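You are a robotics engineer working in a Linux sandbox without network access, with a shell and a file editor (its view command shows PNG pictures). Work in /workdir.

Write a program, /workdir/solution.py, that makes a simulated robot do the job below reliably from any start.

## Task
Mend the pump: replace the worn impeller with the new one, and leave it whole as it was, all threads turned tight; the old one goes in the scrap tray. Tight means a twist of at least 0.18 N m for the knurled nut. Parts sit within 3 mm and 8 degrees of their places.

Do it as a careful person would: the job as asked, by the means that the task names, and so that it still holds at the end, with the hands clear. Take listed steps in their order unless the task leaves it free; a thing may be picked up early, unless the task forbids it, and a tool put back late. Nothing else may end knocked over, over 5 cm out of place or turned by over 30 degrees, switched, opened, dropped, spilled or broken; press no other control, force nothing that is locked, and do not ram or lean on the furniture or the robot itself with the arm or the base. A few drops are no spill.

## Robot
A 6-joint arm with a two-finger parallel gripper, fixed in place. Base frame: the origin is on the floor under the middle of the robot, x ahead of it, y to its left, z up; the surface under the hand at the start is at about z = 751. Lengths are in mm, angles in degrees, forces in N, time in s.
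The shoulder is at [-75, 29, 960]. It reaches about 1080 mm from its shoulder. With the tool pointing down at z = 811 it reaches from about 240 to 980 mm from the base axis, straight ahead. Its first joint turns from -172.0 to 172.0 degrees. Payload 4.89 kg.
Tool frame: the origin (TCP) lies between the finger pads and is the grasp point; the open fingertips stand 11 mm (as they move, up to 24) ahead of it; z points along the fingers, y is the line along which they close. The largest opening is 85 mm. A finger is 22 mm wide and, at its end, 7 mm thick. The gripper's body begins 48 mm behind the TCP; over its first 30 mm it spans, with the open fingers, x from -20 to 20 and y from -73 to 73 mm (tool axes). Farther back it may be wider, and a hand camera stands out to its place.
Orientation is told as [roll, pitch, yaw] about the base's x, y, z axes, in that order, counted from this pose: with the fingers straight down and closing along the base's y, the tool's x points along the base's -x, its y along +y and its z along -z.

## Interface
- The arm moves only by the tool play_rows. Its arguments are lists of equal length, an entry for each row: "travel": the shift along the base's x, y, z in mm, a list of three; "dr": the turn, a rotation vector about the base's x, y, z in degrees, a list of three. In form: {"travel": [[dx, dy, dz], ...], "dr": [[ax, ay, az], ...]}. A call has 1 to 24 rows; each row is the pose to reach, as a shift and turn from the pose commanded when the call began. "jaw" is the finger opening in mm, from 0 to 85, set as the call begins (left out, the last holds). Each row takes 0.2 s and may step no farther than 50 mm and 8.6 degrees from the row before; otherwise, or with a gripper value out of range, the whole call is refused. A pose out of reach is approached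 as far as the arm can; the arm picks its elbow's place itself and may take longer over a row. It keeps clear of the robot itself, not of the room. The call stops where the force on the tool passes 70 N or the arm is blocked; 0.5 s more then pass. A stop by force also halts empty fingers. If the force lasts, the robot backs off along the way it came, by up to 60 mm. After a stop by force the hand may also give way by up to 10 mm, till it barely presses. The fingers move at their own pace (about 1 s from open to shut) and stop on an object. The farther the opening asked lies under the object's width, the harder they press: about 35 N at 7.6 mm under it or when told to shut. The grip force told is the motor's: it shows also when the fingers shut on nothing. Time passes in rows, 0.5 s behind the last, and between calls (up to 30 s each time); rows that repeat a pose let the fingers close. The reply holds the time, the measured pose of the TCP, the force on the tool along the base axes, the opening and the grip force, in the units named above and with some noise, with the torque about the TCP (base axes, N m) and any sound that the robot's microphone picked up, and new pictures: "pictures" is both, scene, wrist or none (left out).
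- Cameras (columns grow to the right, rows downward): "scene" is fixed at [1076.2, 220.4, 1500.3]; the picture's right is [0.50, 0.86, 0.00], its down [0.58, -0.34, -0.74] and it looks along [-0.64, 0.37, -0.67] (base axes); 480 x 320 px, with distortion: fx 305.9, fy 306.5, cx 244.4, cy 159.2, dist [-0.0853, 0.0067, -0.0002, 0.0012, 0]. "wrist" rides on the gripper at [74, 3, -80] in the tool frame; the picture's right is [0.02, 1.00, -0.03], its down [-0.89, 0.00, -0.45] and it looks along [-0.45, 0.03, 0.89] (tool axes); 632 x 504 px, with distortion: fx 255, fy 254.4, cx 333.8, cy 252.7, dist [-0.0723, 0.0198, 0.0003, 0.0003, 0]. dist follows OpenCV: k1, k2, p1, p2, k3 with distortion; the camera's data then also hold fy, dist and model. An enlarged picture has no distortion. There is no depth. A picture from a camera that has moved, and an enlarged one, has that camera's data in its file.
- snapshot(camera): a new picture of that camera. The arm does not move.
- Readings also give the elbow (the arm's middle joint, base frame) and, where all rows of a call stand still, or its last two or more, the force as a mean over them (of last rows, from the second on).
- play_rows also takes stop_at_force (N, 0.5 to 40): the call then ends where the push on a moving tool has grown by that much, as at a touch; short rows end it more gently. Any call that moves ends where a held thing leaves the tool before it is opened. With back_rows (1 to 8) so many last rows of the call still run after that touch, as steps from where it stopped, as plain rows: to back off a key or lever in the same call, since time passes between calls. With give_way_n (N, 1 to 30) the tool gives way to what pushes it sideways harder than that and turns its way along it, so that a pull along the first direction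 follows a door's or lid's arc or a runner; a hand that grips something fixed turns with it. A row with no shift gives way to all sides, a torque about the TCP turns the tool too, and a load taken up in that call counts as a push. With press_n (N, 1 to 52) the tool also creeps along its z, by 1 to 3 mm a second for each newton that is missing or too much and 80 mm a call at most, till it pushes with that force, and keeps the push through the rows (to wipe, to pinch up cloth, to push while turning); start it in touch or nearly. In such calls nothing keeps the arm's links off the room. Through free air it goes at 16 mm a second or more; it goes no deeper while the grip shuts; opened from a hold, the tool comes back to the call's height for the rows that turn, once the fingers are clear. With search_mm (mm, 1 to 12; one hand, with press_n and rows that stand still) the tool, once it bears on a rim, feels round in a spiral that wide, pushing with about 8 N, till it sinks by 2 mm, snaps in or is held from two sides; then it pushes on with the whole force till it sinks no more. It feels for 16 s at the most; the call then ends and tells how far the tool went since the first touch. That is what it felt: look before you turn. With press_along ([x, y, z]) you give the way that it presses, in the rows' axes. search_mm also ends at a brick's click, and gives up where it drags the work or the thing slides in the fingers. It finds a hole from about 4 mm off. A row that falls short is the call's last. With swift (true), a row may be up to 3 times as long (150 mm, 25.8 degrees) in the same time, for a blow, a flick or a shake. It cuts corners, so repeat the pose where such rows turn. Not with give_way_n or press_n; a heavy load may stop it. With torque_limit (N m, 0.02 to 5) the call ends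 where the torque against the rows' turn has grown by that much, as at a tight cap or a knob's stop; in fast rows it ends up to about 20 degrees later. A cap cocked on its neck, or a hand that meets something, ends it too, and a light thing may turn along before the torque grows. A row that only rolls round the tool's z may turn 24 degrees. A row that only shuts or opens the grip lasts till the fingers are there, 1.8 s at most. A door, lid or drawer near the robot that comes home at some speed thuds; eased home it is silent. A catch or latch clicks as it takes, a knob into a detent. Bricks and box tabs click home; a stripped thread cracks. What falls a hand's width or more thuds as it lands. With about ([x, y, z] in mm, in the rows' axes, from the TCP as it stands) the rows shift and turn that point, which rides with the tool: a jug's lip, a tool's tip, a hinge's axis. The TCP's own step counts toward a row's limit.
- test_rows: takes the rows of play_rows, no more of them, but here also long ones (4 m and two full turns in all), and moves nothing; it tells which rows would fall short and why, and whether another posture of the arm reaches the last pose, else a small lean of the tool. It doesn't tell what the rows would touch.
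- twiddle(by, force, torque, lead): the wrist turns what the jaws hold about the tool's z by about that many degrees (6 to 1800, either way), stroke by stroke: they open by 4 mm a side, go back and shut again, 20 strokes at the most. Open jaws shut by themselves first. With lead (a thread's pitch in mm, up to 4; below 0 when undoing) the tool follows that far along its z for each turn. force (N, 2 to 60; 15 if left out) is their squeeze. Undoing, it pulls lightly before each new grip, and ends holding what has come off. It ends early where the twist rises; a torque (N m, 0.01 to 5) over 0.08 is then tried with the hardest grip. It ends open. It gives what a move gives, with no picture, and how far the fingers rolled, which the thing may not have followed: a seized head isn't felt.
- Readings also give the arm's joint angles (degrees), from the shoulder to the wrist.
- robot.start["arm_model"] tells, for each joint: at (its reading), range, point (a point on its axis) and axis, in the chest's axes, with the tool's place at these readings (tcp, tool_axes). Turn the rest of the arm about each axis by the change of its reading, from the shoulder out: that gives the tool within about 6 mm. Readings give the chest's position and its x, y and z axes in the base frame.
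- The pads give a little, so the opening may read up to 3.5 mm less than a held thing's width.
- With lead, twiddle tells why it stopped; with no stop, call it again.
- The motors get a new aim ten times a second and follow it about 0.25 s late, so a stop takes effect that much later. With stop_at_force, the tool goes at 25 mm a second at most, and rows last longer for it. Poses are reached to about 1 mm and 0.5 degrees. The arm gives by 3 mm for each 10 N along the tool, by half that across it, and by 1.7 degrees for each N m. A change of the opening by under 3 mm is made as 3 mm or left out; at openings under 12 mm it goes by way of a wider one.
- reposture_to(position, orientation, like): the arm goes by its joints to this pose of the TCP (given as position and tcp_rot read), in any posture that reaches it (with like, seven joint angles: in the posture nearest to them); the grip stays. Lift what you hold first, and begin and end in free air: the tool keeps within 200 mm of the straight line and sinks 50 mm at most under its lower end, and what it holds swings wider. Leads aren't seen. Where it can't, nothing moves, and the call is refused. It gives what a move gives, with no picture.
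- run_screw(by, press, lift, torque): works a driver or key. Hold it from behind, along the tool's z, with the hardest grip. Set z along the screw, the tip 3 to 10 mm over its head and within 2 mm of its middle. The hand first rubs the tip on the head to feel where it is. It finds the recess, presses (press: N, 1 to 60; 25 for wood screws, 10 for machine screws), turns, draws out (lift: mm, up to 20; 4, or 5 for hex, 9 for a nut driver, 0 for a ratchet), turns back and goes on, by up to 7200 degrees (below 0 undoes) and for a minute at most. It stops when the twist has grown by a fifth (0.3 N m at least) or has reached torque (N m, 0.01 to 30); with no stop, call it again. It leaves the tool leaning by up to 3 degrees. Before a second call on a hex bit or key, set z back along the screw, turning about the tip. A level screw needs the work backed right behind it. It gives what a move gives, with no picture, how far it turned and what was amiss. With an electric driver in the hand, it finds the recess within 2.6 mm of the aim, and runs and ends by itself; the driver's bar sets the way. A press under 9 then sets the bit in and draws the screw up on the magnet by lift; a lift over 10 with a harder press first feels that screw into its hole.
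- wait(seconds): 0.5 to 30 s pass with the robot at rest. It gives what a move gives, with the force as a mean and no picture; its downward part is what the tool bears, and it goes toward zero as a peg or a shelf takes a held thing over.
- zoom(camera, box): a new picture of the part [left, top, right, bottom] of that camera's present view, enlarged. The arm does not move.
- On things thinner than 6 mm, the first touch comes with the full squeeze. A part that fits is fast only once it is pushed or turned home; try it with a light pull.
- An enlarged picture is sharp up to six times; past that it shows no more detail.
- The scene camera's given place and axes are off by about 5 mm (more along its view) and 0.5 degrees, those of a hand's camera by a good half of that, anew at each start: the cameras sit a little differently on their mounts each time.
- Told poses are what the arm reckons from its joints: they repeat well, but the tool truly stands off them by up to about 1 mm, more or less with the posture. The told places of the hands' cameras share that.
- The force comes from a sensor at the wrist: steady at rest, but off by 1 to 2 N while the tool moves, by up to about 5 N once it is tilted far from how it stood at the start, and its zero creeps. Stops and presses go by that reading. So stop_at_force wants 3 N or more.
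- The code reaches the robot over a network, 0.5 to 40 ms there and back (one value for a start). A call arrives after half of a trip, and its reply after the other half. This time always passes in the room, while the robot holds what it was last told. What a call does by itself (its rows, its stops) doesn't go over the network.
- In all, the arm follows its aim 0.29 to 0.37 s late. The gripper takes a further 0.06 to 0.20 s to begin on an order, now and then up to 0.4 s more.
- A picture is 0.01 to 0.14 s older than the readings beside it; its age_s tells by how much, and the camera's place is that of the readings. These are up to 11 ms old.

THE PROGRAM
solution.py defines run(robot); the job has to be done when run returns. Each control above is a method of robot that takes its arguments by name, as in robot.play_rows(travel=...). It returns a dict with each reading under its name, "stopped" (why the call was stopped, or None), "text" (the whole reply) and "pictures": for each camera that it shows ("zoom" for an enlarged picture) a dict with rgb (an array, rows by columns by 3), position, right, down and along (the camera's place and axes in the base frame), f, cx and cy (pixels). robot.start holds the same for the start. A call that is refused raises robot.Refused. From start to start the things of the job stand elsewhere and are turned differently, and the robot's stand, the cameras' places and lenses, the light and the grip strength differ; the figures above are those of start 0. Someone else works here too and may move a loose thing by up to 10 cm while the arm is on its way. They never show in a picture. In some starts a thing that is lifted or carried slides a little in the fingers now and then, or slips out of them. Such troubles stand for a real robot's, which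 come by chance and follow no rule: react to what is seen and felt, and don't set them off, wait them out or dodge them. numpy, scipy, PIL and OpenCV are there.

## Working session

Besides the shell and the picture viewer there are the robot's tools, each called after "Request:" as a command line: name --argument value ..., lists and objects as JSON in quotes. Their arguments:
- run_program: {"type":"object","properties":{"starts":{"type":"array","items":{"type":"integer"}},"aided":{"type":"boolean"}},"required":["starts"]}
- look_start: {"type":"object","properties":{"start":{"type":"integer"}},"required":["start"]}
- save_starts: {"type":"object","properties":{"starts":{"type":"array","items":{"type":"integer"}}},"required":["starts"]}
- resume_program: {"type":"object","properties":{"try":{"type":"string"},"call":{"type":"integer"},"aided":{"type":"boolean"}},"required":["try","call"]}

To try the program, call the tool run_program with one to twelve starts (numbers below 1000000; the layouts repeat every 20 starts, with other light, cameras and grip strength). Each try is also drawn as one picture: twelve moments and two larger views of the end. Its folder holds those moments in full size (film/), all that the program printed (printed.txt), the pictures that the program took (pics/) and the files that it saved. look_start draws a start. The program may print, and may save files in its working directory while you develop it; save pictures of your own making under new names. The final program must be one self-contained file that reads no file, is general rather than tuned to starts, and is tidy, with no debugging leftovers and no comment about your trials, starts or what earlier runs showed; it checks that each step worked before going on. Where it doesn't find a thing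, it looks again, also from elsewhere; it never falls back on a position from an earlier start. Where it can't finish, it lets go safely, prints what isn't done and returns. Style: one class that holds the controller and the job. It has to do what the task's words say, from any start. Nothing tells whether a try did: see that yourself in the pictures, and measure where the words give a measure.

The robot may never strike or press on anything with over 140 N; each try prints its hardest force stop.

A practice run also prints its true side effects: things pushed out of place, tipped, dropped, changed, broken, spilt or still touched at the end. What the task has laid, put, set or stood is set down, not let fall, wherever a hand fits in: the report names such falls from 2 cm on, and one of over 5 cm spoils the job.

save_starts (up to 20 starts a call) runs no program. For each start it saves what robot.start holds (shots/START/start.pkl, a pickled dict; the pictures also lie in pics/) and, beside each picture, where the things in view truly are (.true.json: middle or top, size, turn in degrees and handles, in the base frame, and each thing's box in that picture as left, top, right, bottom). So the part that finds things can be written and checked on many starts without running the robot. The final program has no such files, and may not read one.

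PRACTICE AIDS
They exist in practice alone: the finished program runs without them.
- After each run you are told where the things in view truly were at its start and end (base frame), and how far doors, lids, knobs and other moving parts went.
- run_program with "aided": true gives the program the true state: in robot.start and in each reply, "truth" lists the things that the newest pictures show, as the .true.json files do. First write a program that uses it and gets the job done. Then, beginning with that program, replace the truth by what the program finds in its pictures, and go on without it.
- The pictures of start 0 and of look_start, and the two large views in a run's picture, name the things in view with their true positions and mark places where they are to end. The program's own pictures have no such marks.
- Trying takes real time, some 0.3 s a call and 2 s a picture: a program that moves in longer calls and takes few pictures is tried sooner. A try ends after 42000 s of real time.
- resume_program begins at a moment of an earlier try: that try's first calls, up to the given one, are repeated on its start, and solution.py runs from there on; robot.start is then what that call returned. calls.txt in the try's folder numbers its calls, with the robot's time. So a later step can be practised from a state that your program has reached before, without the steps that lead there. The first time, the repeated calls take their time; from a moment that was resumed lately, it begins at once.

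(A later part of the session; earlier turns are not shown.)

View /workdir/pics/all_scene.png

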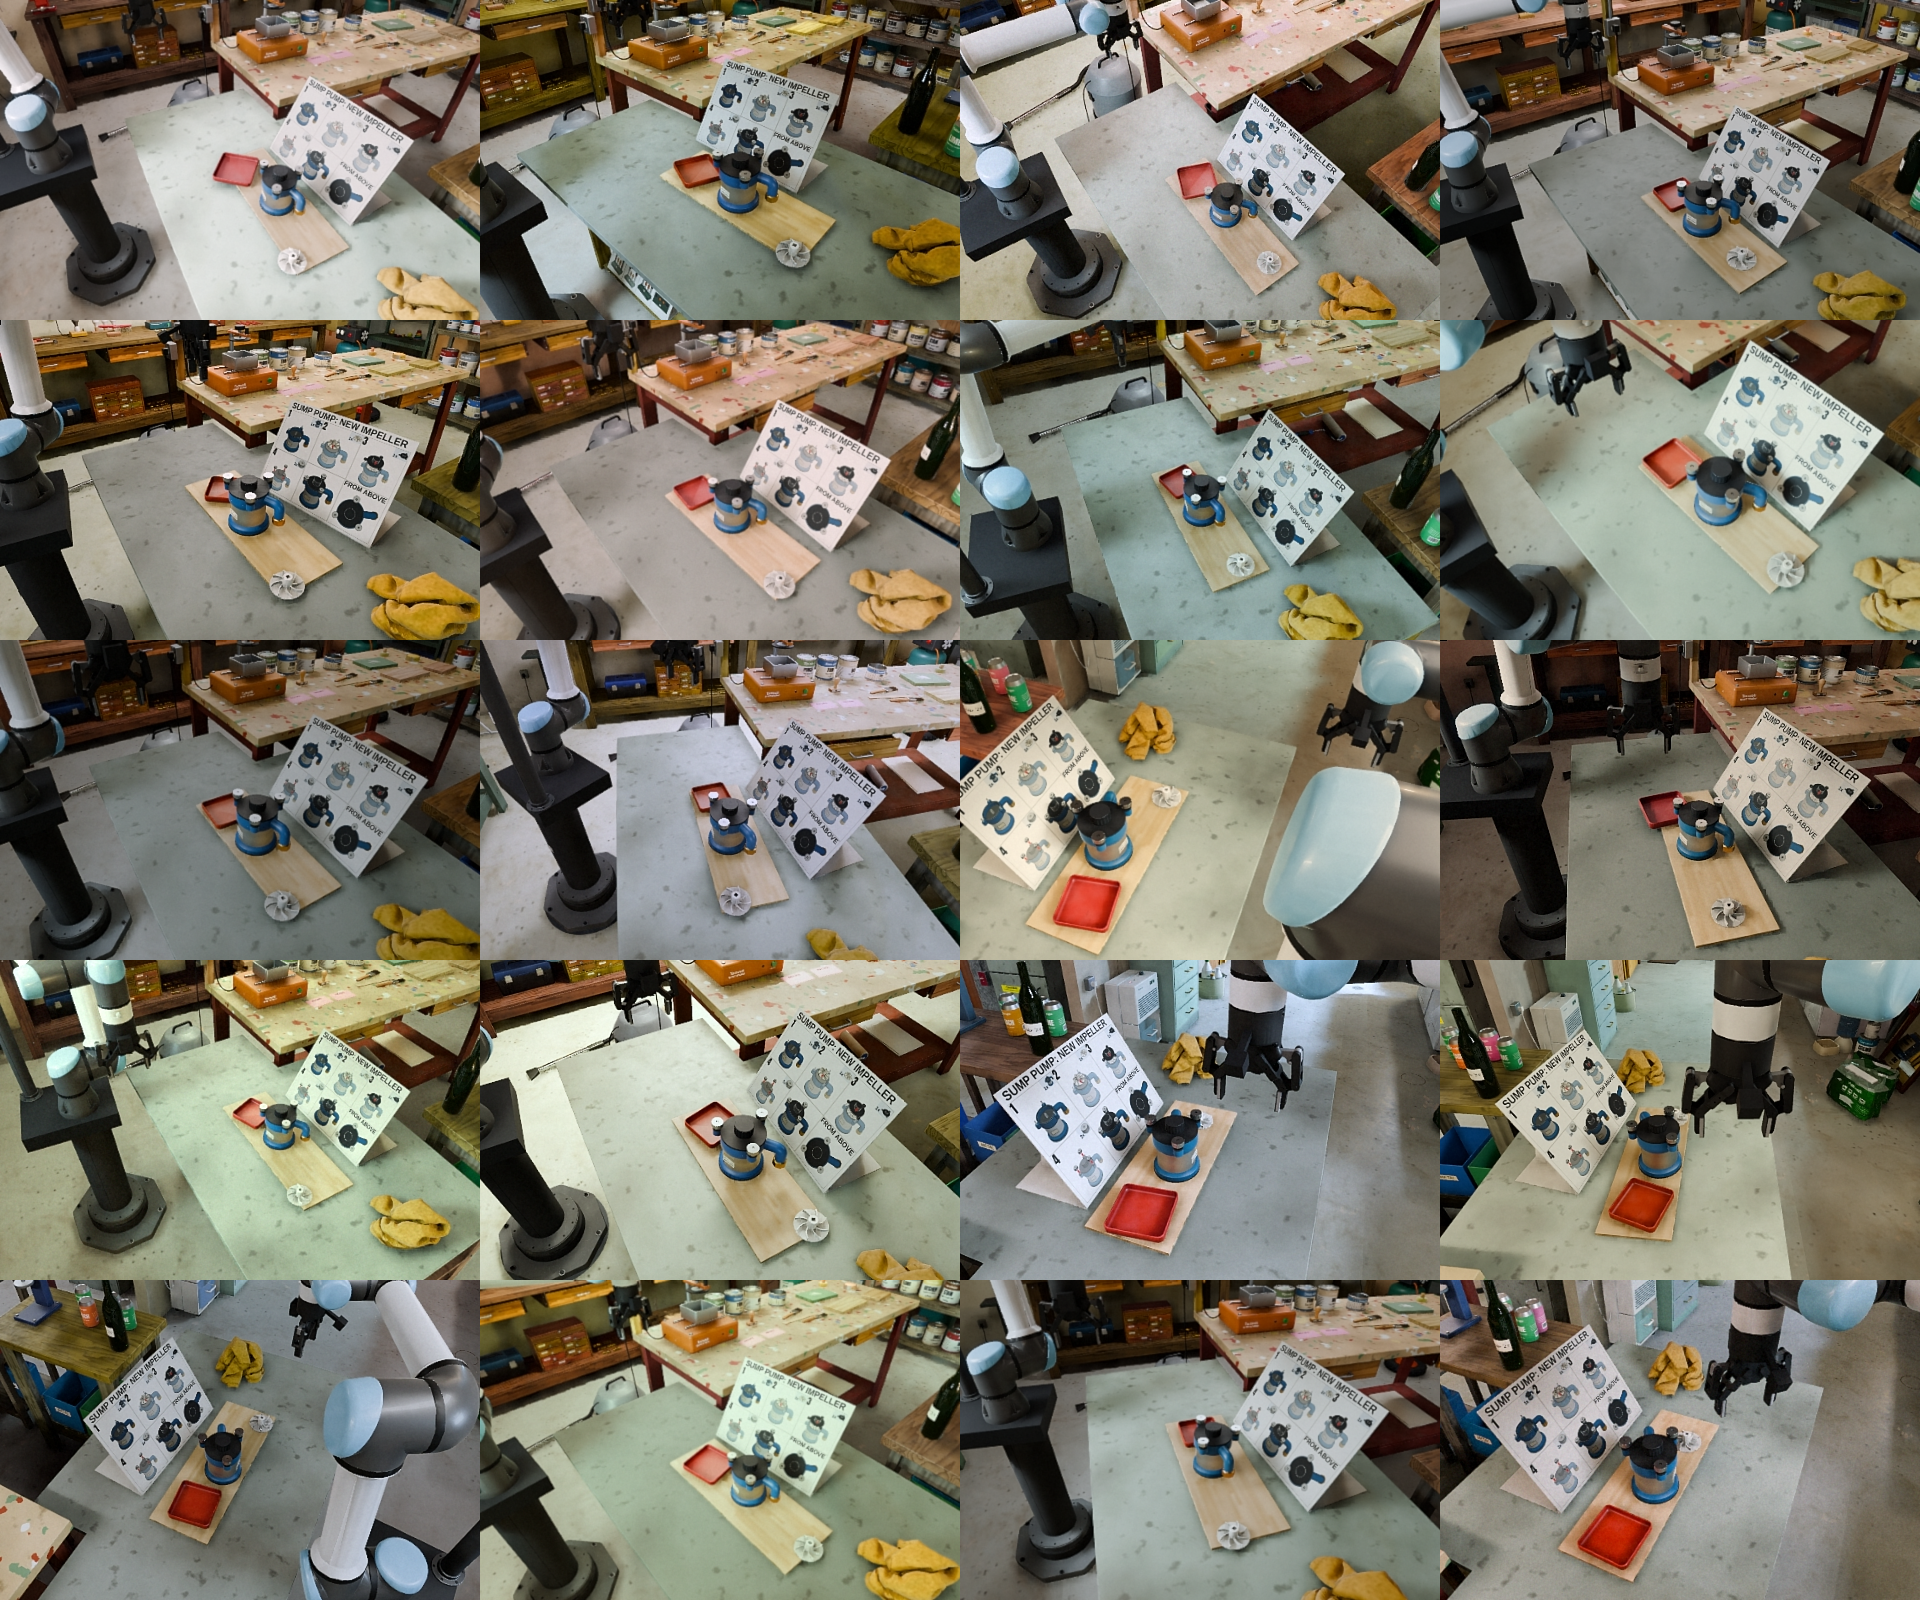

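```bash
mkdir -p /workdir/dev; cd /workdir; cat > dev/base.py <<'EOF'
import numpy as np, cv2, pickle
from scipy.spatial.transform import Rotation as Rot
R0 = np.diag([-1.0, 1.0, -1.0])
def down(yaw): return Rot.from_euler('z', yaw, degrees=True).as_matrix() @ R0
def project(cam, P):
    d = np.asarray(P, float) - cam['position']
    z = d @ cam['along']; x = d @ cam['right'] / z; y = d @ cam['down'] / z
    k1, k2, p1, p2, k3 = cam.get('dist', np.zeros(5))
    r2 = x*x+y*y; g = 1+k1*r2+k2*r2**2+k3*r2**3
    xd = x*g+2*p1*x*y+p2*(r2+2*x*x); yd = y*g+p1*(r2+2*y*y)+2*p2*x*y
    return np.stack([cam['cx']+cam['f']*xd, cam['cy']+cam.get('fy', cam['f'])*yd], -1)
class B:
    def __init__(s, robot):
        s.r = robot; s.last = robot.start; s.sync(); s.n = 0; s.truth = {}
    def sync(s):
        s.p = np.array(s.last['position'], float)
        s.R = Rot.from_euler('xyz', s.last['tcp_rot'], degrees=True).as_matrix() @ R0
    def show(s, tag, full=False):
        l = s.last
        if full: print('##', tag, ' | '.join(x for x in l['text'].split('\n') if not x.startswith(('chest', 'elbow', 'truth'))))
        else: print('##', tag, 't', l['t'], l['position'], l['tcp_rot'], 'F', l['contact_force'], 'T', l['ft_torque'], 'gap', l['finger_gap'], l['gripper_force'], l['stopped'])
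    def move(s, p=None, R=None, step=45, astep=8, hold=1, **kw):
        s.sync()
        p = s.p if p is None else np.array(p, float); R = s.R if R is None else R
        d = p - s.p; w = Rot.from_matrix(R @ s.R.T).as_rotvec(degrees=True)
        n = int(max(1, np.ceil(np.linalg.norm(d)/step), np.ceil(np.linalg.norm(w)/astep)))
        done = 0
        while done < n:
            m = min(n-done, 22)
            fr = [(i+1)/n for i in range(m)]; done += m
            if done == n: fr += [fr[-1]]*hold
            s.last = s.r.play_rows(travel=[list(map(float, d*f)) for f in fr], dr=[list(map(float, w*f)) for f in fr], **kw)
            if s.last['stopped']: break
        s.sync()
        return s.last
    def still(s, n=1, **kw):
        s.last = s.r.play_rows(travel=[[0,0,0]]*n, dr=[[0,0,0]]*n, **kw); s.sync(); return s.last
    def save(s, tag, pic, rep):
        pickle.dump(dict(pic=pic, pos=s.last['position'], rot=s.last['tcp_rot'], gap=s.last['finger_gap'], truth=rep.get('truth')), open(f'{tag}.pkl', 'wb'))
    def snap(s, tag, cam='wrist'):
        rep = s.r.snapshot(camera=cam); pic = rep['pictures'][cam]; s.save(tag, pic, rep)
        s.tr = rep.get('truth')
        return pic
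    def zoom(s, tag, cam, box):
        rep = s.r.zoom(camera=cam, box=[int(b) for b in box]); pic = rep['pictures']['zoom']; s.save(tag, pic, rep); return pic
    def zoom_at(s, tag, name, pic, P, rad):
        c = project(pic, P); h = rad*pic['f']/((np.array(P)-pic['position'])@pic['along'])
        H, W = pic['rgb'].shape[:2]
        return s.zoom(tag, name, [max(0, c[0]-h), max(0, c[1]-h), min(W, c[0]+h), min(H, c[1]+h)])
EOF
cat dev/base.py > solution.py; cat >> solution.py <<'EOF'
def run(robot):
    b = B(robot)
    T = robot.start['truth']; print(T)
    if isinstance(T, dict): T = T['things']
    g = lambda n: [t for t in T if t['name'] == n]
    sc = robot.start['pictures']['scene']
    z = b.zoom('leaf', 'scene', [265, 70, 420, 230]); print({k: (v if k != 'rgb' else v.shape) for k, v in z.items()})
    c = np.array(g('intake cover')[0]['centre']); n = np.array(g('new impeller')[0]['centre'])
    b.zoom_at('s_pump', 'scene', sc, c-[0,0,40], 130)
    b.zoom_at('s_new', 'scene', sc, n, 70)
    b.move([c[0]-10, c[1]-60, 1100], down(77)); b.show('a', True)
    w = b.snap('w0'); print(b.tr)
    b.move([c[0], c[1], 1000], down(77)); b.show('b')
    w = b.snap('w1'); print(b.tr)
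    z = b.zoom_at('z1', 'wrist', w, c, 90); print({k: (v if k != 'rgb' else v.shape) for k, v in z.items()})
    # tilt to read the leaflet
    Rt = down(77) @ Rot.from_euler('y', -40, degrees=True).as_matrix()
    b.move([c[0], c[1]-20, 1080], Rt); b.show('c')
    w = b.snap('w2')
    b.zoom('z2', 'wrist', [120, 40, 520, 340])
    b.move([n[0], n[1], 1000], down(77))
    b.move([n[0], n[1], 860], down(77)); b.show('d')
    w = b.snap('w3'); print(b.tr)
    b.zoom_at('z3', 'wrist', w, n, 55)
    b.move([n[0], n[1], 1000], down(77))
EOF
```

```text
(no output)
```

Request:
run_program --starts '[0]' --aided true

```text
start 0: the program ran to its end; ended at 12 s after 16 calls; force stops 0; side effects: none; picture: runs/002_start0/film.png
truly, at the start (base frame, mm): new impeller middle [770.0, 536.0, 774.0], turned 128.0 degrees; intake cover middle [581.0, 623.0, 884.0], turned -13.0 degrees; knurled nut middle [592.0, 673.0, 883.0], turned 173.0 degrees; knurled nut middle [521.0, 596.0, 883.0], turned 60.0 degrees; knurled nut middle [623.0, 573.0, 883.0], turned -31.0 degrees; scrap top [392.0, 569.0, 763.0], turned 46.0 degrees
truly, at the end (base frame, mm): new impeller middle [770.0, 536.0, 774.0], turned 128.0 degrees; intake cover middle [581.0, 623.0, 884.0], turned -13.0 degrees; knurled nut middle [592.0, 673.0, 883.0], turned 173.0 degrees; knurled nut middle [521.0, 596.0, 883.0], turned 60.0 degrees; knurled nut middle [623.0, 573.0, 883.0], turned -31.0 degrees; scrap top [392.0, 569.0, 763.0], turned 46.0 degrees; spare sump pump middle [599.0, 617.0, 825.0], turned -13.0 degrees; pump work board middle [568.0, 623.0, 755.0], turned -2.0 degrees; yellow t-shirt middle [1038.0, 737.0, 786.0], its own corners (two of the hem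, then the upper outer ends) [[1103.0, 761.0, 753.0], [1050.0, 716.0, 752.0], [928.0, 751.0, 752.0], [1023.0, 784.0, 752.0]], the middle of its top edge [1023.0, 757.0, 815.0], 17% lying open; sump pump leaflet middle [546.0, 846.0, 884.0], turned 2.0 degrees; scrap tray middle [392.0, 569.0, 770.0], turned 46.0 degrees
.0]}, {'name': 'sump pump leaflet', 'centre': [546.0, 846.0, 884.0], 'size': [420.0, 193.0, 265.0], 'yaw': 2.0, 'tilt': 0, 'foot_top_z': [751.0, 1016.0]}, {'name': 'scrap tray', 'centre': [392.0, 569.0, 770.0], 'size': [134.0, 134.0, 21.0], 'yaw': 46.0, 'tilt': 0, 'foot_top_z': [760.0, 780.0]}]
{'position': array([ 560.5,  552.4, 1080.1]), 'right': array([-0.9777,  0.2084,  0.0248]), 'down': array([0.1972, 0.8721, 0.4478]), 'along': array([ 0.0717,  0.4427, -0.8939]), 'f': 562.6, 'cx': 347.1, 'cy': 315.6, 'age_s': 0.045, 'rgb': (504, 632, 3)}
## c t 7.0 [580.9, 602.6, 1080.9] [0.3, -40.0, 77.2] F [0.4, -0.9, -0.1] T [0.11, 0.02, 0.03] gap 85.1 0.0 None
## d t 10.7 [769.6, 536.1, 859.2] [0.2, 0.0, 77.0] F [-0.1, -0.4, 0.4] T [0.06, -0.01, -0.02] gap 85.1 0.1 None
[{'name': 'new impeller', 'centre': [770.0, 536.0, 774.0], 'size': [76.0, 76.0, 29.0], 'yaw': 128.0, 'tilt': 0, 'foot_top_z': [760.0, 788.0]}, {'name': 'intake cover', 'centre': [581.0, 623.0, 884.0], 'size': [126.0, 123.0, 29.0], 'yaw': -13.0, 'tilt': 0, 'foot_top_z': [869.0, 898.0]}, {'name': 'knurled nut', 'centre': [592.0, 673.0, 883.0], 'size': [26.0, 26.0, 16.0], 'yaw': 173.0, 'tilt': 0, 'foot_top_z': [875.0, 891.0]}, {'name': 'knurled nut', 'centre': [521.0, 596.0, 883.0], 'size': [26.0, 26.0, 16.0], 'yaw': 60.0, 'tilt': 0, 'foot_top_z': [875.0, 892.0]}, {'name': 'knurled nut', 'centre': [623.0, 573.0, 883.0], 'size': [26.0, 26.0, 16.0], 'yaw': -31.0, 'tilt': 0, 'foot_top_z': [875.0, 891.0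]}, {'name': 'scrap', 'top': [392.0, 569.0, 763.0], 'size': [128.0, 128.0], 'yaw': 46.0}, {'name': 'spare sump pump', 'centre': [599.0, 617.0, 825.0], 'size': [164.0, 126.0, 130.0], 'yaw': -13.0, 'tilt': 0, 'foot_top_z': [760.0, 889.0]}, {'name': 'pump work board', 'centre': [568.0, 623.0, 755.0], 'size': [486.0, 176.0, 9.0], 'yaw': -2.0, 'tilt': 0, 'foot_top_z': [751.0, 760.0]}, {'name': 'yellow t-shirt', 'centre': [1038.0, 737.0, 786.0], 'corners': [[1130.0, 774.0, 813.0], [1001.0, 823.0, 762.0], [908.0, 734.0, 756.0], [1026.0, 636.0, 764.0]], 'top_z': 853.0, 'own_corners': [[1103.0, 761.0, 753.0], [1050.0, 716.0, 752.0], [928.0, 751.0, 752.0], [1023.0, 784.0, 752.0]], 'lies_open': 0.17, 'neck': [1023.0, 757.0, 815.0]}, {'name': 'sump pump leaflet', 'centre': [546.0, 846.0, 884.0], 'size': [420.0, 193.0, 265.0], 'yaw': 2.0, 'tilt': 0, 'foot_top_z': [751.0, 1016.0]}, {'name': 'scrap tray', 'centre': [392.0, 569.0, 770.0], 'size': [134.0, 134.0, 21.0], 'yaw': 46.0, 'tilt': 0, 'foot_top_z': [760.0, 780.0]}]
```

```bash
cd /workdir; ls -R runs/002_start0; cat runs/002_start0/calls.txt | cut -c1-200; grep '##' runs/002_start0/printed.txt | cut -c1-600
```

```text
runs/002_start0:
calls.txt
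film
film.png
leaf.pkl
pics
printed.txt
s_new.pkl
s_pump.pkl
solution.py
w0.pkl
w1.pkl
w2.pkl
w3.pkl
z1.pkl
z2.pkl
z3.pkl

runs/002_start0/film:
00_0s.png
01_0s.png
02_7s.png
03_7s.png
04_7s.png
05_7s.png
06_12s.png
07_12s.png
08_12s.png
09_12s.png
10_12s.png
11_12s.png

runs/002_start0/pics:
000_scene.json
000_scene.png
000_wrist.json
000_wrist.png
001_zoom.json
001_zoom.png
002_zoom.json
002_zoom.png
003_zoom.json
003_zoom.png
005_wrist.json
005_wrist.png
007_wrist.json
007_wrist.png
008_zoom.json
008_zoom.png
011_wrist.json
011_wrist.png
012_zoom.json
012_zoom.png
015_wrist.json
015_wrist.png
016_zoom.json
016_zoom.png
1 0.0 s zoom
2 0.1 s zoom
3 0.1 s zoom
4 3.5 s play_rows
5 3.5 s snapshot
6 4.9 s play_rows
7 4.9 s snapshot
8 4.9 s zoom
9 7.0 s play_rows
10 7.0 s snapshot
11 7.0 s zoom
12 9.1 s play_rows
13 10.7 s play_rows
14 10.7 s snapshot
15 10.7 s zoom
16 12.1 s play_rows
## a t: 3.5 | position: [570.7, 562.7, 1100.2] | tcp_rot: [-0.1, -0.1, 77.0] | contact_force: [-0.4, -0.3, -0.4] | ft_torque: [0.05, -0.02, 0.01] | finger_gap: 85.1 | gripper_force: 0.0 | joint angles: [37.7, 37.4, 0.0, 46.1, 83.7, 90.1, -39.4] | joints allow a turn about the tool's z of: [210.0, -130.0]
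## b t 4.9 [580.9, 623.7, 999.8] [-0.1, 0.2, 77.0] F [-0.2, -0.5, -0.2] T [0.07, -0.03, 0.01] gap 85.1 0.0 None
## c t 7.0 [580.9, 602.6, 1080.9] [0.3, -40.0, 77.2] F [0.4, -0.9, -0.1] T [0.11, 0.02, 0.03] gap 85.1 0.0 None
## d t 10.7 [769.6, 536.1, 859.2] [0.2, 0.0, 77.0] F [-0.1, -0.4, 0.4] T [0.06, -0.01, -0.02] gap 85.1 0.1 None
```

View /workdir/runs/002_start0/film.png

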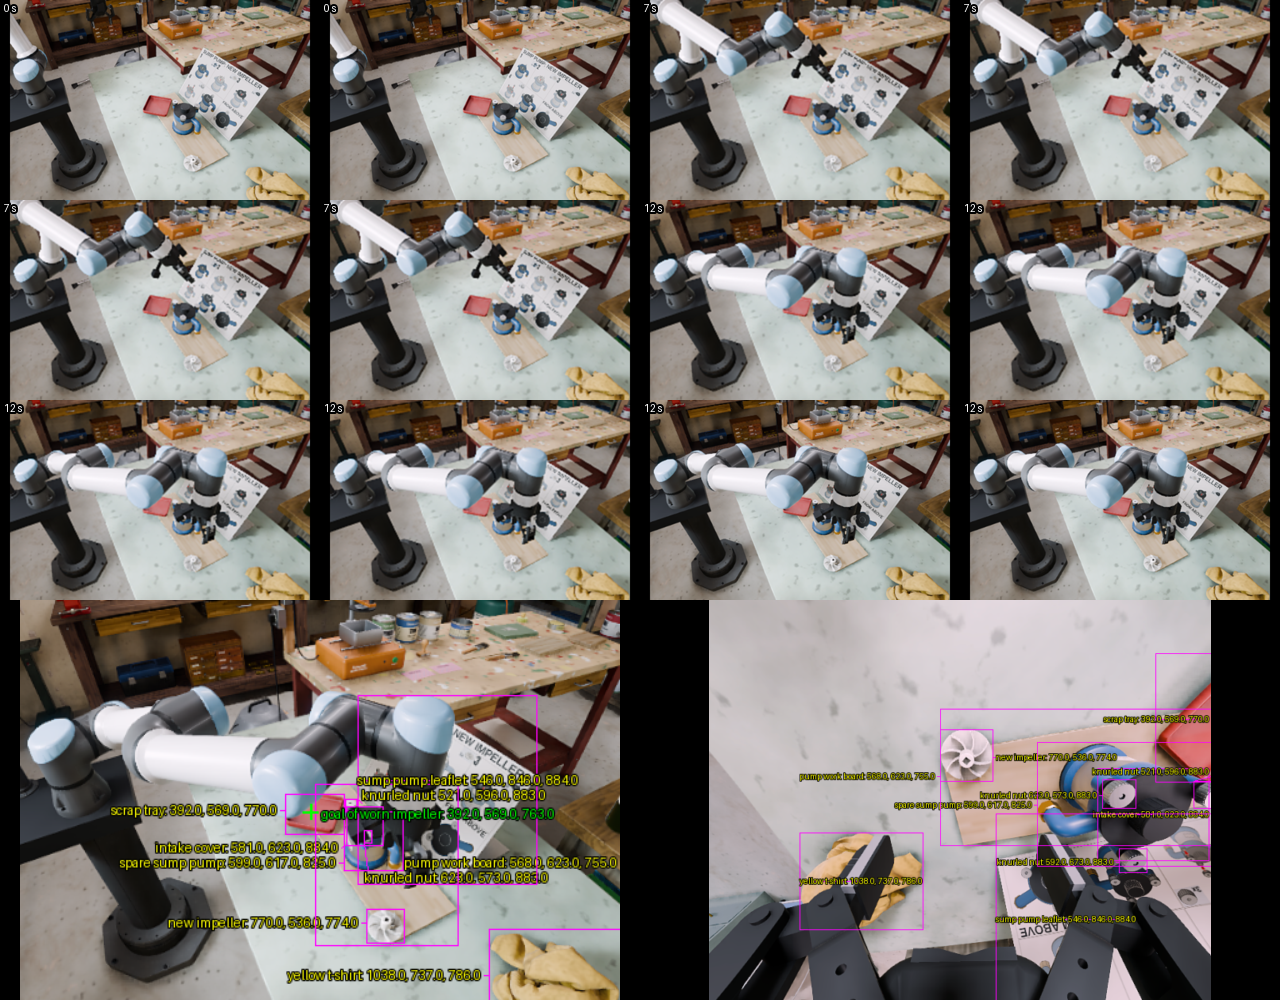

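```bash
cd /workdir; cat > dev/mont.py <<'EOF'
import sys, numpy as np, pickle
from PIL import Image, ImageDraw
out, cols, w = sys.argv[1], int(sys.argv[2]), int(sys.argv[3])
ims=[]
for f in sys.argv[4:]:
    im = Image.fromarray(pickle.load(open(f,'rb'))['pic']['rgb']) if f.endswith('pkl') else Image.open(f).convert('RGB')
    im = im.resize((w, int(im.height*w/im.width)), Image.LANCZOS) if im.width!=w else im
    ImageDraw.Draw(im).text((2,2), '/'.join(f.split('/')[-3:]).replace('runs/',''), fill=(255,255,0)); ims.append(im)
h=max(i.height for i in ims); rows=(len(ims)+cols-1)//cols
M=Image.new('RGB',(cols*w,rows*h))
for k,i in enumerate(ims): M.paste(i,((k%cols)*w,(k//cols)*h))
M.save(out)
EOF
R=runs/002_start0; python3 dev/mont.py pics/m.png 3 632 $R/leaf.pkl $R/s_pump.pkl $R/w1.pkl $R/z1.pkl $R/z2.pkl $R/z3.pkl
```

```text
(no output)
```

View /workdir/pics/m.png

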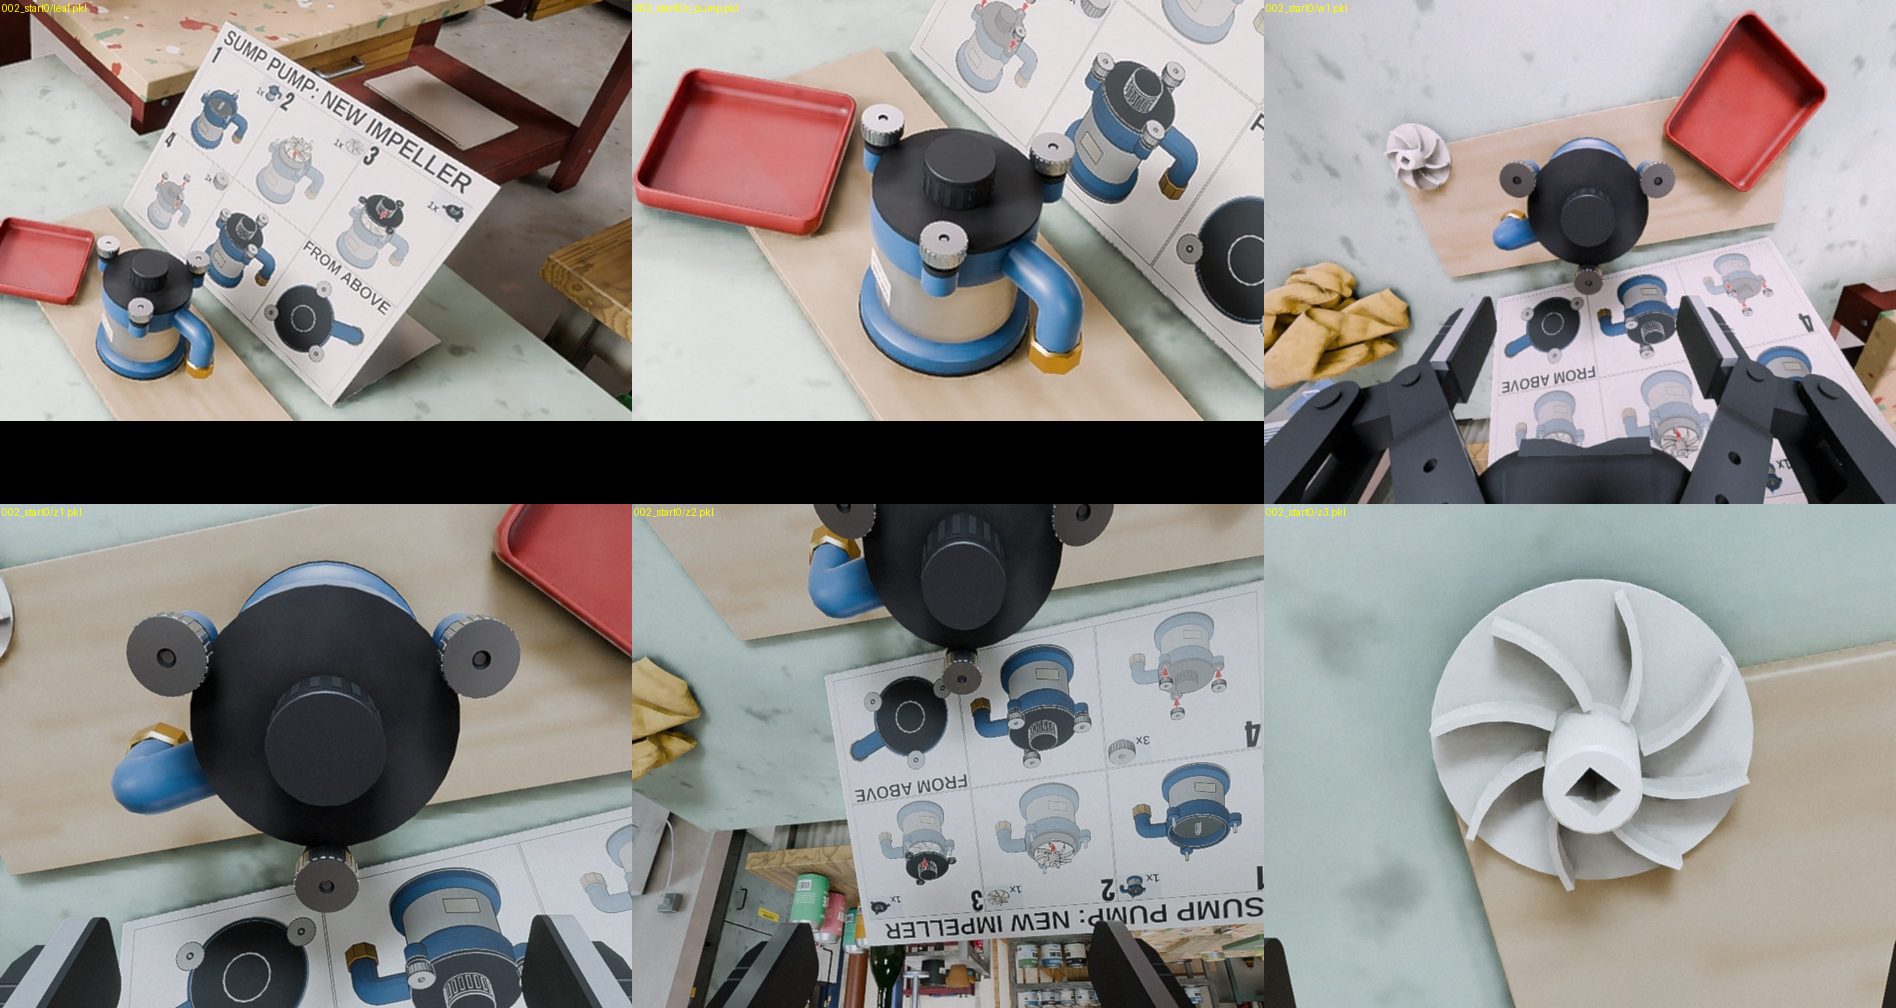

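```bash
cd /workdir; cat >> dev/base.py <<'EOF'
    def tell(s, *names):
        for t in s.tr or []:
            if any(n in t['name'] for n in names): print('   ', t['name'], t.get('centre', t.get('top')), t.get('size'), t.get('yaw'), t.get('tilt'), t.get('foot_top_z'))
    def tw(s, **kw):
        s.last = s.r.twiddle(**kw); s.sync(); s.show('twiddle %s' % kw, True); return s.last
EOF
cat dev/base.py > solution.py; cat >> solution.py <<'EOF'
def run(robot):
    b = B(robot)
    Y = down(60)
    c = np.array([578.7, 614, 898])
    b.move([c[0], c[1], 1050], Y, jaw=0)
    b.move([c[0], c[1], 935], Y); b.show('a')
    b.move([c[0], c[1], 910], Y, step=2, stop_at_force=4); b.show('touch', True)
    b.still(3); b.show('st', True)
    b.snap('closed')
    b.move([c[0], c[1], 950], Y)
    b.move([623, 573, 950], Y, jaw=42)
    b.move([623, 573, 903], Y, step=15); b.show('at nut')
    w = b.snap('w0'); b.tell('nut', 'pump')
    b.zoom('s0', 'scene', [245, 150, 320, 200])
    r = b.tw(by=-1800, lead=-2.5, torque=0.6)
    print({k: v for k, v in r.items() if k not in ('text', 'truth', 'pictures')})
    w = b.snap('w1'); b.tell('nut', 'pump')
    b.zoom('s1', 'scene', [245, 150, 320, 200])
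    b.move(b.p+[0,0,25], step=3, stop_at_force=5); b.show('lift', True)
    w = b.snap('w2'); b.tell('nut')
    b.zoom('s2', 'scene', [245, 150, 320, 200])
EOF
```

```text
(no output)
```

Request:
run_program --starts '[0]' --aided true

```text
start 0: the program ran to its end; ended at 85 s after 16 calls; force stops 0; side effects: none; picture: runs/003_start0/film.png
truly, at the start (base frame, mm): new impeller middle [770.0, 536.0, 774.0], turned 128.0 degrees; intake cover middle [581.0, 623.0, 884.0], turned -13.0 degrees; knurled nut middle [592.0, 673.0, 883.0], turned 173.0 degrees; knurled nut middle [521.0, 596.0, 883.0], turned 60.0 degrees; knurled nut middle [623.0, 573.0, 883.0], turned -31.0 degrees; scrap top [392.0, 569.0, 763.0], turned 46.0 degrees
truly, at the end (base frame, mm): new impeller middle [770.0, 536.0, 774.0], turned 128.0 degrees; intake cover middle [581.0, 624.0, 884.0], turned -13.0 degrees; knurled nut middle [592.0, 673.0, 883.0], turned 173.0 degrees; knurled nut middle [521.0, 596.0, 883.0], turned 60.0 degrees; knurled nut middle [623.0, 573.0, 885.0], turned 99.0 degrees; scrap top [392.0, 569.0, 763.0], turned 46.0 degrees; spare sump pump middle [599.0, 617.0, 825.0], turned -13.0 degrees; pump work board middle [568.0, 623.0, 755.0], turned -2.0 degrees; scrap tray middle [392.0, 569.0, 770.0], turned 46.0 degrees; sump pump leaflet middle [546.0, 846.0, 884.0], turned 2.0 degrees
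[623.5, 572.6, 902.9] [0.0, -0.1, 60.0] F [-0.5, 0.4, 0.1] T [-0.04, -0.07, 0.0] gap 42.4 0.0 None
    knurled nut [592.0, 673.0, 883.0] [26.0, 26.0, 16.0] 173.0 0 [875.0, 891.0]
    knurled nut [521.0, 596.0, 883.0] [26.0, 26.0, 16.0] 60.0 0 [875.0, 892.0]
    knurled nut [623.0, 573.0, 883.0] [26.0, 26.0, 16.0] -31.0 0 [875.0, 891.0]
    spare sump pump [599.0, 617.0, 825.0] [164.0, 126.0, 130.0] -13.0 0 [760.0, 889.0]
    pump work board [568.0, 623.0, 755.0] [486.0, 176.0, 9.0] -2.0 0 [751.0, 760.0]
    sump pump leaflet [546.0, 846.0, 884.0] [420.0, 193.0, 265.0] 2.0 0 [751.0, 1016.0]
## twiddle {'by': -1800, 'lead': -2.5, 'torque': 0.6} t: 81.9 | position: [622.3, 572.6, 908.0] | tcp_rot: [0.3, -0.5, -170.0] | contact_force: [-0.3, -0.2, 0.3] | mean force: [-0.05, -0.25, 0.27] | ft_torque: [0.04, -0.04, -0.02] | finger_gap: 38.8 | gripper_force: 0.1 | joint angles: [35.9, 47.6, 0.0, 56.5, 103.5, 90.1, -154.1] | fingers rolled: -850.0 | strokes: 6
{'stopped': None, 't': 81.9, 'position': [622.3, 572.6, 908.0], 'tcp_rot': [0.3, -0.5, -170.0], 'contact_force': [-0.3, -0.2, 0.3], 'mean force': [-0.05, -0.25, 0.27], 'ft_torque': [0.04, -0.04, -0.02], 'finger_gap': 38.8, 'gripper_force': 0.1, 'joint angles': [35.9, 47.6, 0.0, 56.5, 103.5, 90.1, -154.1], 'elbow': [309.9, 190.0, 1247.1], 'chest position': [-0.1, -0.0, 960.0], 'chest axes': [[1.0, 0.0, 0.0], [0.0, 1.0, 0.0], [0.0, 0.0, 1.0]], 'fingers rolled': -850.0, 'strokes': 6}
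    knurled nut [592.0, 673.0, 883.0] [26.0, 26.0, 16.0] 173.0 0 [875.0, 891.0]
    knurled nut [521.0, 596.0, 883.0] [26.0, 26.0, 16.0] 60.0 0 [875.0, 892.0]
    knurled nut [623.0, 573.0, 885.0] [26.0, 26.0, 16.0] 99.0 0 [877.0, 894.0]
    spare sump pump [599.0, 617.0, 825.0] [164.0, 126.0, 130.0] -13.0 0 [760.0, 889.0]
    pump work board [568.0, 623.0, 755.0] [486.0, 176.0, 9.0] -2.0 0 [751.0, 760.0]
    sump pump leaflet [546.0, 846.0, 884.0] [420.0, 193.0, 265.0] 2.0 0 [751.0, 1016.0]
## lift t: 84.6 | position: [622.2, 572.6, 932.8] | tcp_rot: [0.3, -0.5, -170.0] | contact_force: [-0.1, 0.3, -0.5] | ft_torque: [-0.04, -0.02, -0.02] | finger_gap: 38.8 | gripper_force: 0.0 | joint angles: [35.9, 46.7, 0.0, 54.5, 100.5, 90.1, -154.0] | joints allow a turn about the tool's z of: [330.0, -20.0]
    knurled nut [592.0, 673.0, 883.0] [26.0, 26.0, 16.0] 173.0 0 [875.0, 891.0]
    knurled nut [521.0, 596.0, 883.0] [26.0, 26.0, 16.0] 60.0 0 [875.0, 892.0]
    knurled nut [623.0, 573.0, 885.0] [26.0, 26.0, 16.0] 99.0 0 [877.0, 894.0]
```

```bash
cd /workdir; R=runs/003_start0; head -4 $R/printed.txt; python3 dev/mont.py pics/m.png 3 632 $R/closed.pkl $R/w0.pkl $R/w1.pkl $R/s0.pkl $R/s1.pkl $R/s2.pkl
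```

```text
## a t 5.2 [578.9, 614.5, 935.3] [0.0, -0.1, 59.9] F [0.3, 0.0, 0.1] T [0.01, 0.05, 0.0] gap 0.0 28.4 None
## touch t: 7.7 | position: [578.9, 614.5, 921.0] | tcp_rot: [0.0, -0.1, 59.9] | contact_force: [0.0, -0.3, 0.9] | ft_torque: [0.06, -0.01, 0.02] | finger_gap: 0.0 | gripper_force: 25.1 | joint angles: [40.2, 46.9, 0.0, 56.0, 103.0, 90.0, -19.7] | joints allow a turn about the tool's z of: [190.0, -150.0] | stopped in row 10: the force on the tool changed by as much as was asked; the commanded pose now lies on the row's line, as far along as the tool got
## st t: 8.9 | position: [578.9, 614.5, 921.1] | tcp_rot: [0.0, -0.1, 59.9] | contact_force: [0.1, -0.4, 0.9] | mean force: [-0.15, -0.47, 0.83] | ft_torque: [0.06, 0.02, 0.01] | finger_gap: 0.0 | gripper_force: 25.2 | joint angles: [40.2, 46.9, 0.0, 56.0, 103.0, 90.0, -19.7] | joints allow a turn about the tool's z of: [190.0, -150.0]
## at nut t 12.7 [623.5, 572.6, 902.9] [0.0, -0.1, 60.0] F [-0.5, 0.4, 0.1] T [-0.04, -0.07, 0.0] gap 42.4 0.0 None
```

View /workdir/pics/m.png

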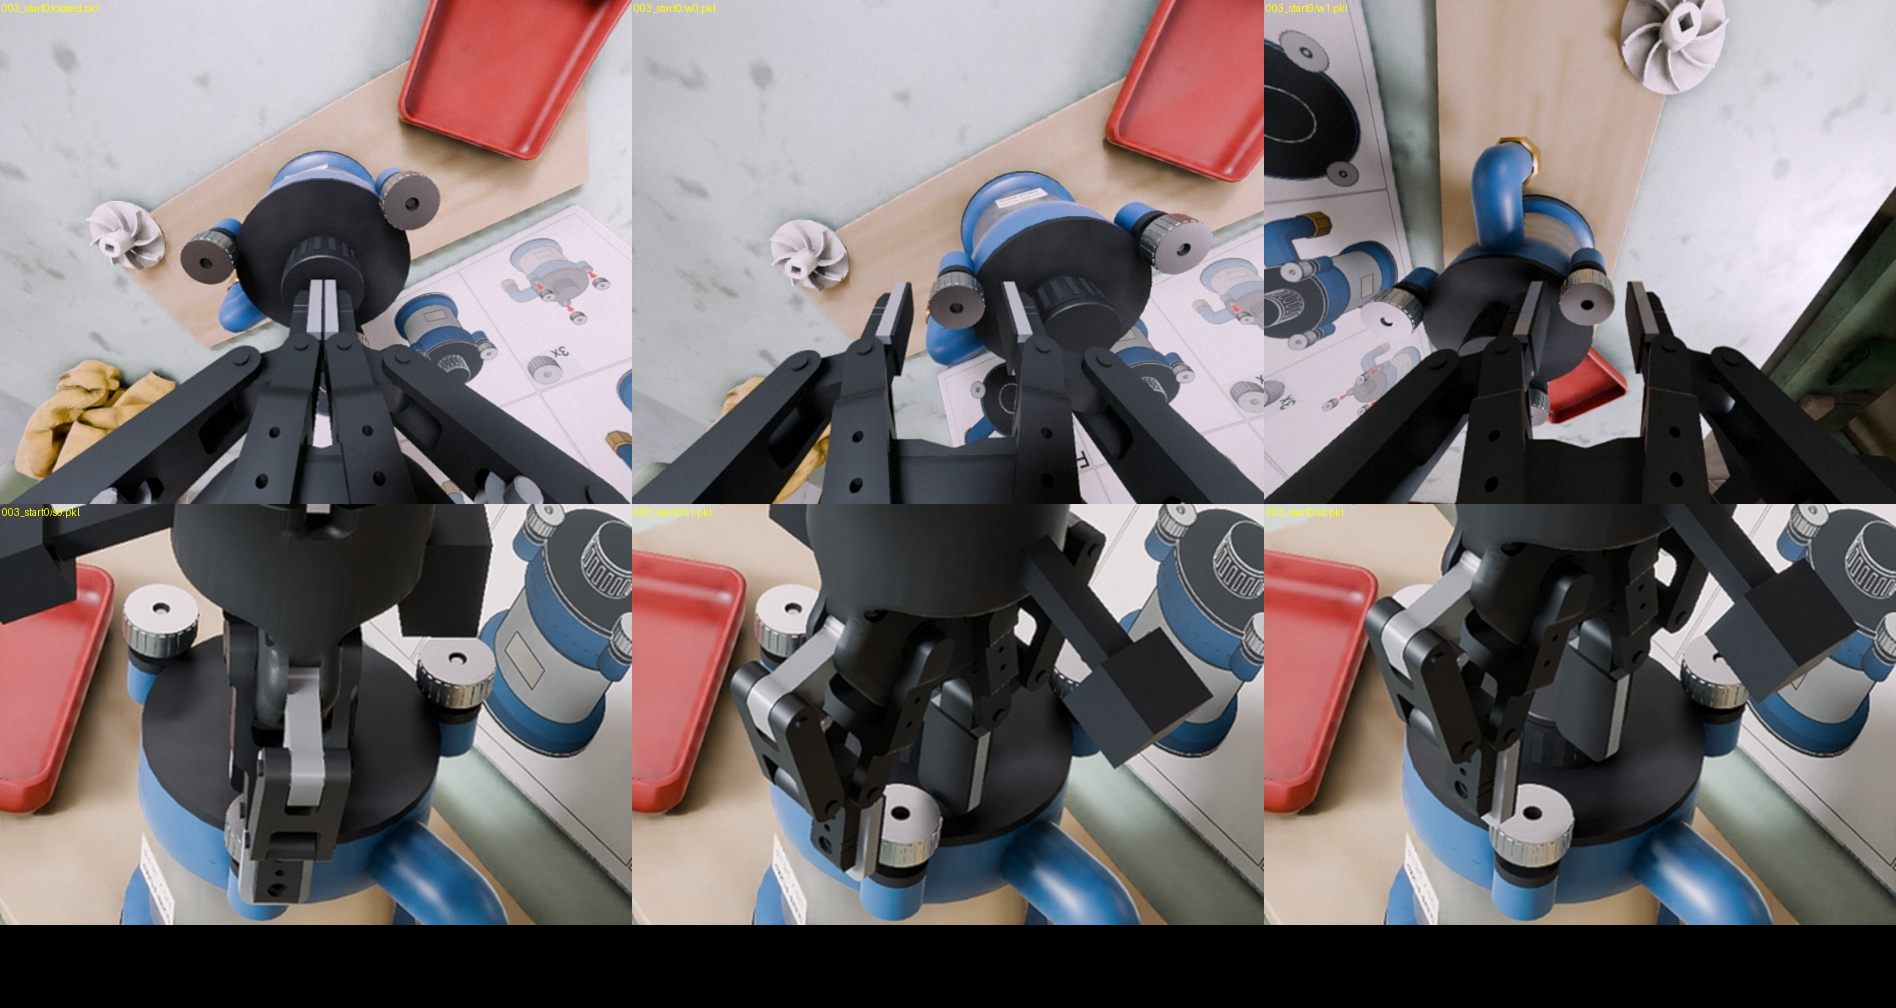

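```bash
cd /workdir; cat dev/base.py > solution.py; cat >> solution.py <<'EOF'
import time
def run(robot):
    b = B(robot)
    Y = down(-100)
    b.move([500, 500, 1080], down(-20), jaw=40)
    b.move([623, 573, 950], Y)
    b.move([623, 573, 902], Y, step=15); b.show('at nut', True)
    z = 902
    for k in range(20):
        t0 = time.time()
        b.still(1, jaw=15); b.show('shut')
        n = 12
        b.last = robot.play_rows(travel=[[0,0,0.8*(i+1)/n] for i in range(n)], dr=[[0,0,23.5*(i+1)] for i in range(n)]); b.sync(); b.show('turn')
        b.last = robot.play_rows(travel=[[0,0,1.5]]*3, dr=[[0,0,0]]*3); b.sync(); b.show('pull')
        fz = b.last['mean force'][2]
        b.snap('w%d' % k); b.tr = [t for t in b.tr if 'nut' in t['name'] and t['centre'][0] > 610]; b.tell('nut')
        if fz > -1.5:
            b.last = robot.play_rows(travel=[[0,0,1.5]]*3, dr=[[0,0,0]]*3); b.sync(); b.show('pull2')
            if b.last['mean force'][2] > -1.5: break
            b.last = robot.play_rows(travel=[[0,0,-1.5]]*1, dr=[[0,0,0]]*1)
        b.last = robot.play_rows(travel=[[0,0,-1.5]]*1, dr=[[0,0,0]]*1)
        b.still(1, jaw=36)
        b.last = robot.play_rows(travel=[[0,0,0]]*n, dr=[[0,0,-23.5*(i+1)] for i in range(n)]); b.sync(); b.show('back')
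    b.move(b.p+[0,0,25], step=3, stop_at_force=5); b.show('lift')
    w = b.snap('wend'); b.tell('nut')
    b.zoom('s2', 'scene', [245, 150, 320, 200])
    b.zoom('z2', 'wrist', [250, 200, 400, 340])
EOF
```

```text
(no output)
```

Request:
run_program --starts '[0]' --aided true

```text
start 0: the program ran to its end; ended at 93 s after 63 calls; force stops 0; side effects: sp nut3 is still touched; picture: runs/004_start0/film.png
truly, at the start (base frame, mm): new impeller middle [770.0, 536.0, 774.0], turned 128.0 degrees; intake cover middle [581.0, 623.0, 884.0], turned -13.0 degrees; knurled nut middle [592.0, 673.0, 883.0], turned 173.0 degrees; knurled nut middle [521.0, 596.0, 883.0], turned 60.0 degrees; knurled nut middle [623.0, 573.0, 883.0], turned -31.0 degrees; scrap top [392.0, 569.0, 763.0], turned 46.0 degrees
truly, at the end (base frame, mm): new impeller middle [770.0, 536.0, 774.0], turned 128.0 degrees; intake cover middle [580.0, 624.0, 884.0], turned -13.0 degrees; knurled nut middle [591.0, 673.0, 883.0], turned 173.0 degrees; knurled nut middle [521.0, 596.0, 883.0], turned 60.0 degrees; knurled nut middle [622.0, 573.0, 917.0], turned 59.0 degrees; scrap top [392.0, 569.0, 763.0], turned 46.0 degrees; spare sump pump middle [599.0, 618.0, 825.0], turned -13.0 degrees; pump work board middle [568.0, 623.0, 755.0], turned -2.0 degrees; scrap tray middle [392.0, 569.0, 770.0], turned 46.0 degrees; sump pump leaflet middle [546.0, 846.0, 884.0], turned 2.0 degrees
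 -177.6] F [1.9, -0.8, 0.5] T [0.07, -0.05, -0.03] gap 23.9 28.7 None
## pull t 56.0 [623.2, 573.3, 905.7] [0.4, 0.2, -177.6] F [2.4, -0.7, -3.2] T [0.09, -0.09, -0.04] gap 23.9 28.3 None
    knurled nut [623.0, 574.0, 887.0] [26.0, 26.0, 16.0] -66.0 0 [879.0, 895.0]
## back t 61.1 [622.6, 573.8, 906.4] [0.3, 0.0, -100.2] F [-0.6, -0.3, 0.6] T [0.07, -0.08, 0.0] gap 35.9 0.1 None
## shut t 62.3 [622.6, 573.8, 906.5] [0.3, 0.0, -100.2] F [-0.8, -0.9, 0.4] T [0.1, -0.07, -0.01] gap 25.3 31.6 None
## turn t 65.3 [623.1, 573.2, 907.2] [0.3, 0.2, -178.0] F [0.4, 0.0, 0.7] T [-0.04, -0.07, -0.02] gap 25.3 31.6 None
## pull t 66.5 [623.0, 573.3, 907.2] [0.5, 0.2, -177.9] F [2.4, -0.7, -1.6] T [-0.01, -0.09, -0.02] gap 25.3 31.5 None
    knurled nut [623.0, 574.0, 888.0] [26.0, 26.0, 16.0] -144.0 0 [880.0, 896.0]
## pull2 t 67.7 [623.0, 573.3, 907.3] [0.4, 0.2, -177.9] F [-0.1, -0.3, -7.6] T [-0.03, -0.07, 0.02] gap 25.3 31.7 None
## back t 73.5 [622.7, 573.2, 907.0] [0.3, -0.1, -99.9] F [-0.2, -0.4, 0.2] T [0.05, -0.02, 0.0] gap 35.9 0.0 None
## shut t 74.7 [622.4, 573.4, 907.0] [0.2, -0.1, -99.9] F [-1.6, 0.0, 0.1] T [0.02, 0.02, -0.01] gap 25.6 32.5 None
## turn t 77.7 [622.6, 573.3, 907.9] [0.4, 0.1, -178.0] F [0.3, 0.5, -0.2] T [-0.02, 0.02, -0.02] gap 25.6 33.7 None
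## pull t 78.9 [622.6, 573.3, 908.0] [0.4, 0.0, -178.1] F [-0.4, 0.1, -3.0] T [-0.01, -0.04, 0.02] gap 25.6 32.8 None
    knurled nut [623.0, 574.0, 888.0] [26.0, 26.0, 16.0] 137.0 0 [880.0, 897.0]
## back t 83.9 [622.7, 573.5, 907.6] [0.3, 0.1, -100.3] F [-0.4, 0.0, 0.3] T [0.01, -0.06, 0.0] gap 35.5 0.1 None
## shut t 85.0 [622.5, 573.5, 907.7] [0.2, 0.1, -99.8] F [-1.1, -0.1, 0.2] T [0.06, -0.04, -0.02] gap 25.3 32.8 None
## turn t 88.2 [622.6, 573.0, 908.4] [0.5, 0.1, -178.0] F [-0.2, -0.1, 0.4] T [0.04, -0.06, 0.0] gap 25.3 33.1 None
## pull t 89.3 [622.7, 573.0, 910.2] [0.5, 0.1, -178.0] F [-0.2, -0.1, -0.7] T [0.02, -0.02, -0.02] gap 25.3 33.3 None
    knurled nut [622.0, 573.0, 891.0] [26.0, 26.0, 16.0] 59.0 0 [883.0, 899.0]
## pull2 t 90.6 [622.7, 573.0, 911.6] [0.5, 0.1, -178.0] F [-0.5, 0.2, -0.8] T [-0.01, -0.07, -0.01] gap 25.3 32.6 None
## lift t 93.2 [622.8, 573.0, 936.8] [0.5, 0.1, -178.0] F [-0.1, -0.7, -0.9] T [0.1, 0.0, 0.0] gap 25.3 32.4 None
    knurled nut [591.0, 673.0, 883.0] [26.0, 26.0, 16.0] 173.0 0 [875.0, 891.0]
    knurled nut [521.0, 596.0, 883.0] [26.0, 26.0, 16.0] 60.0 0 [875.0, 892.0]
    knurled nut [622.0, 573.0, 917.0] [26.0, 26.0, 16.0] 59.0 0 [909.0, 926.0]
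```

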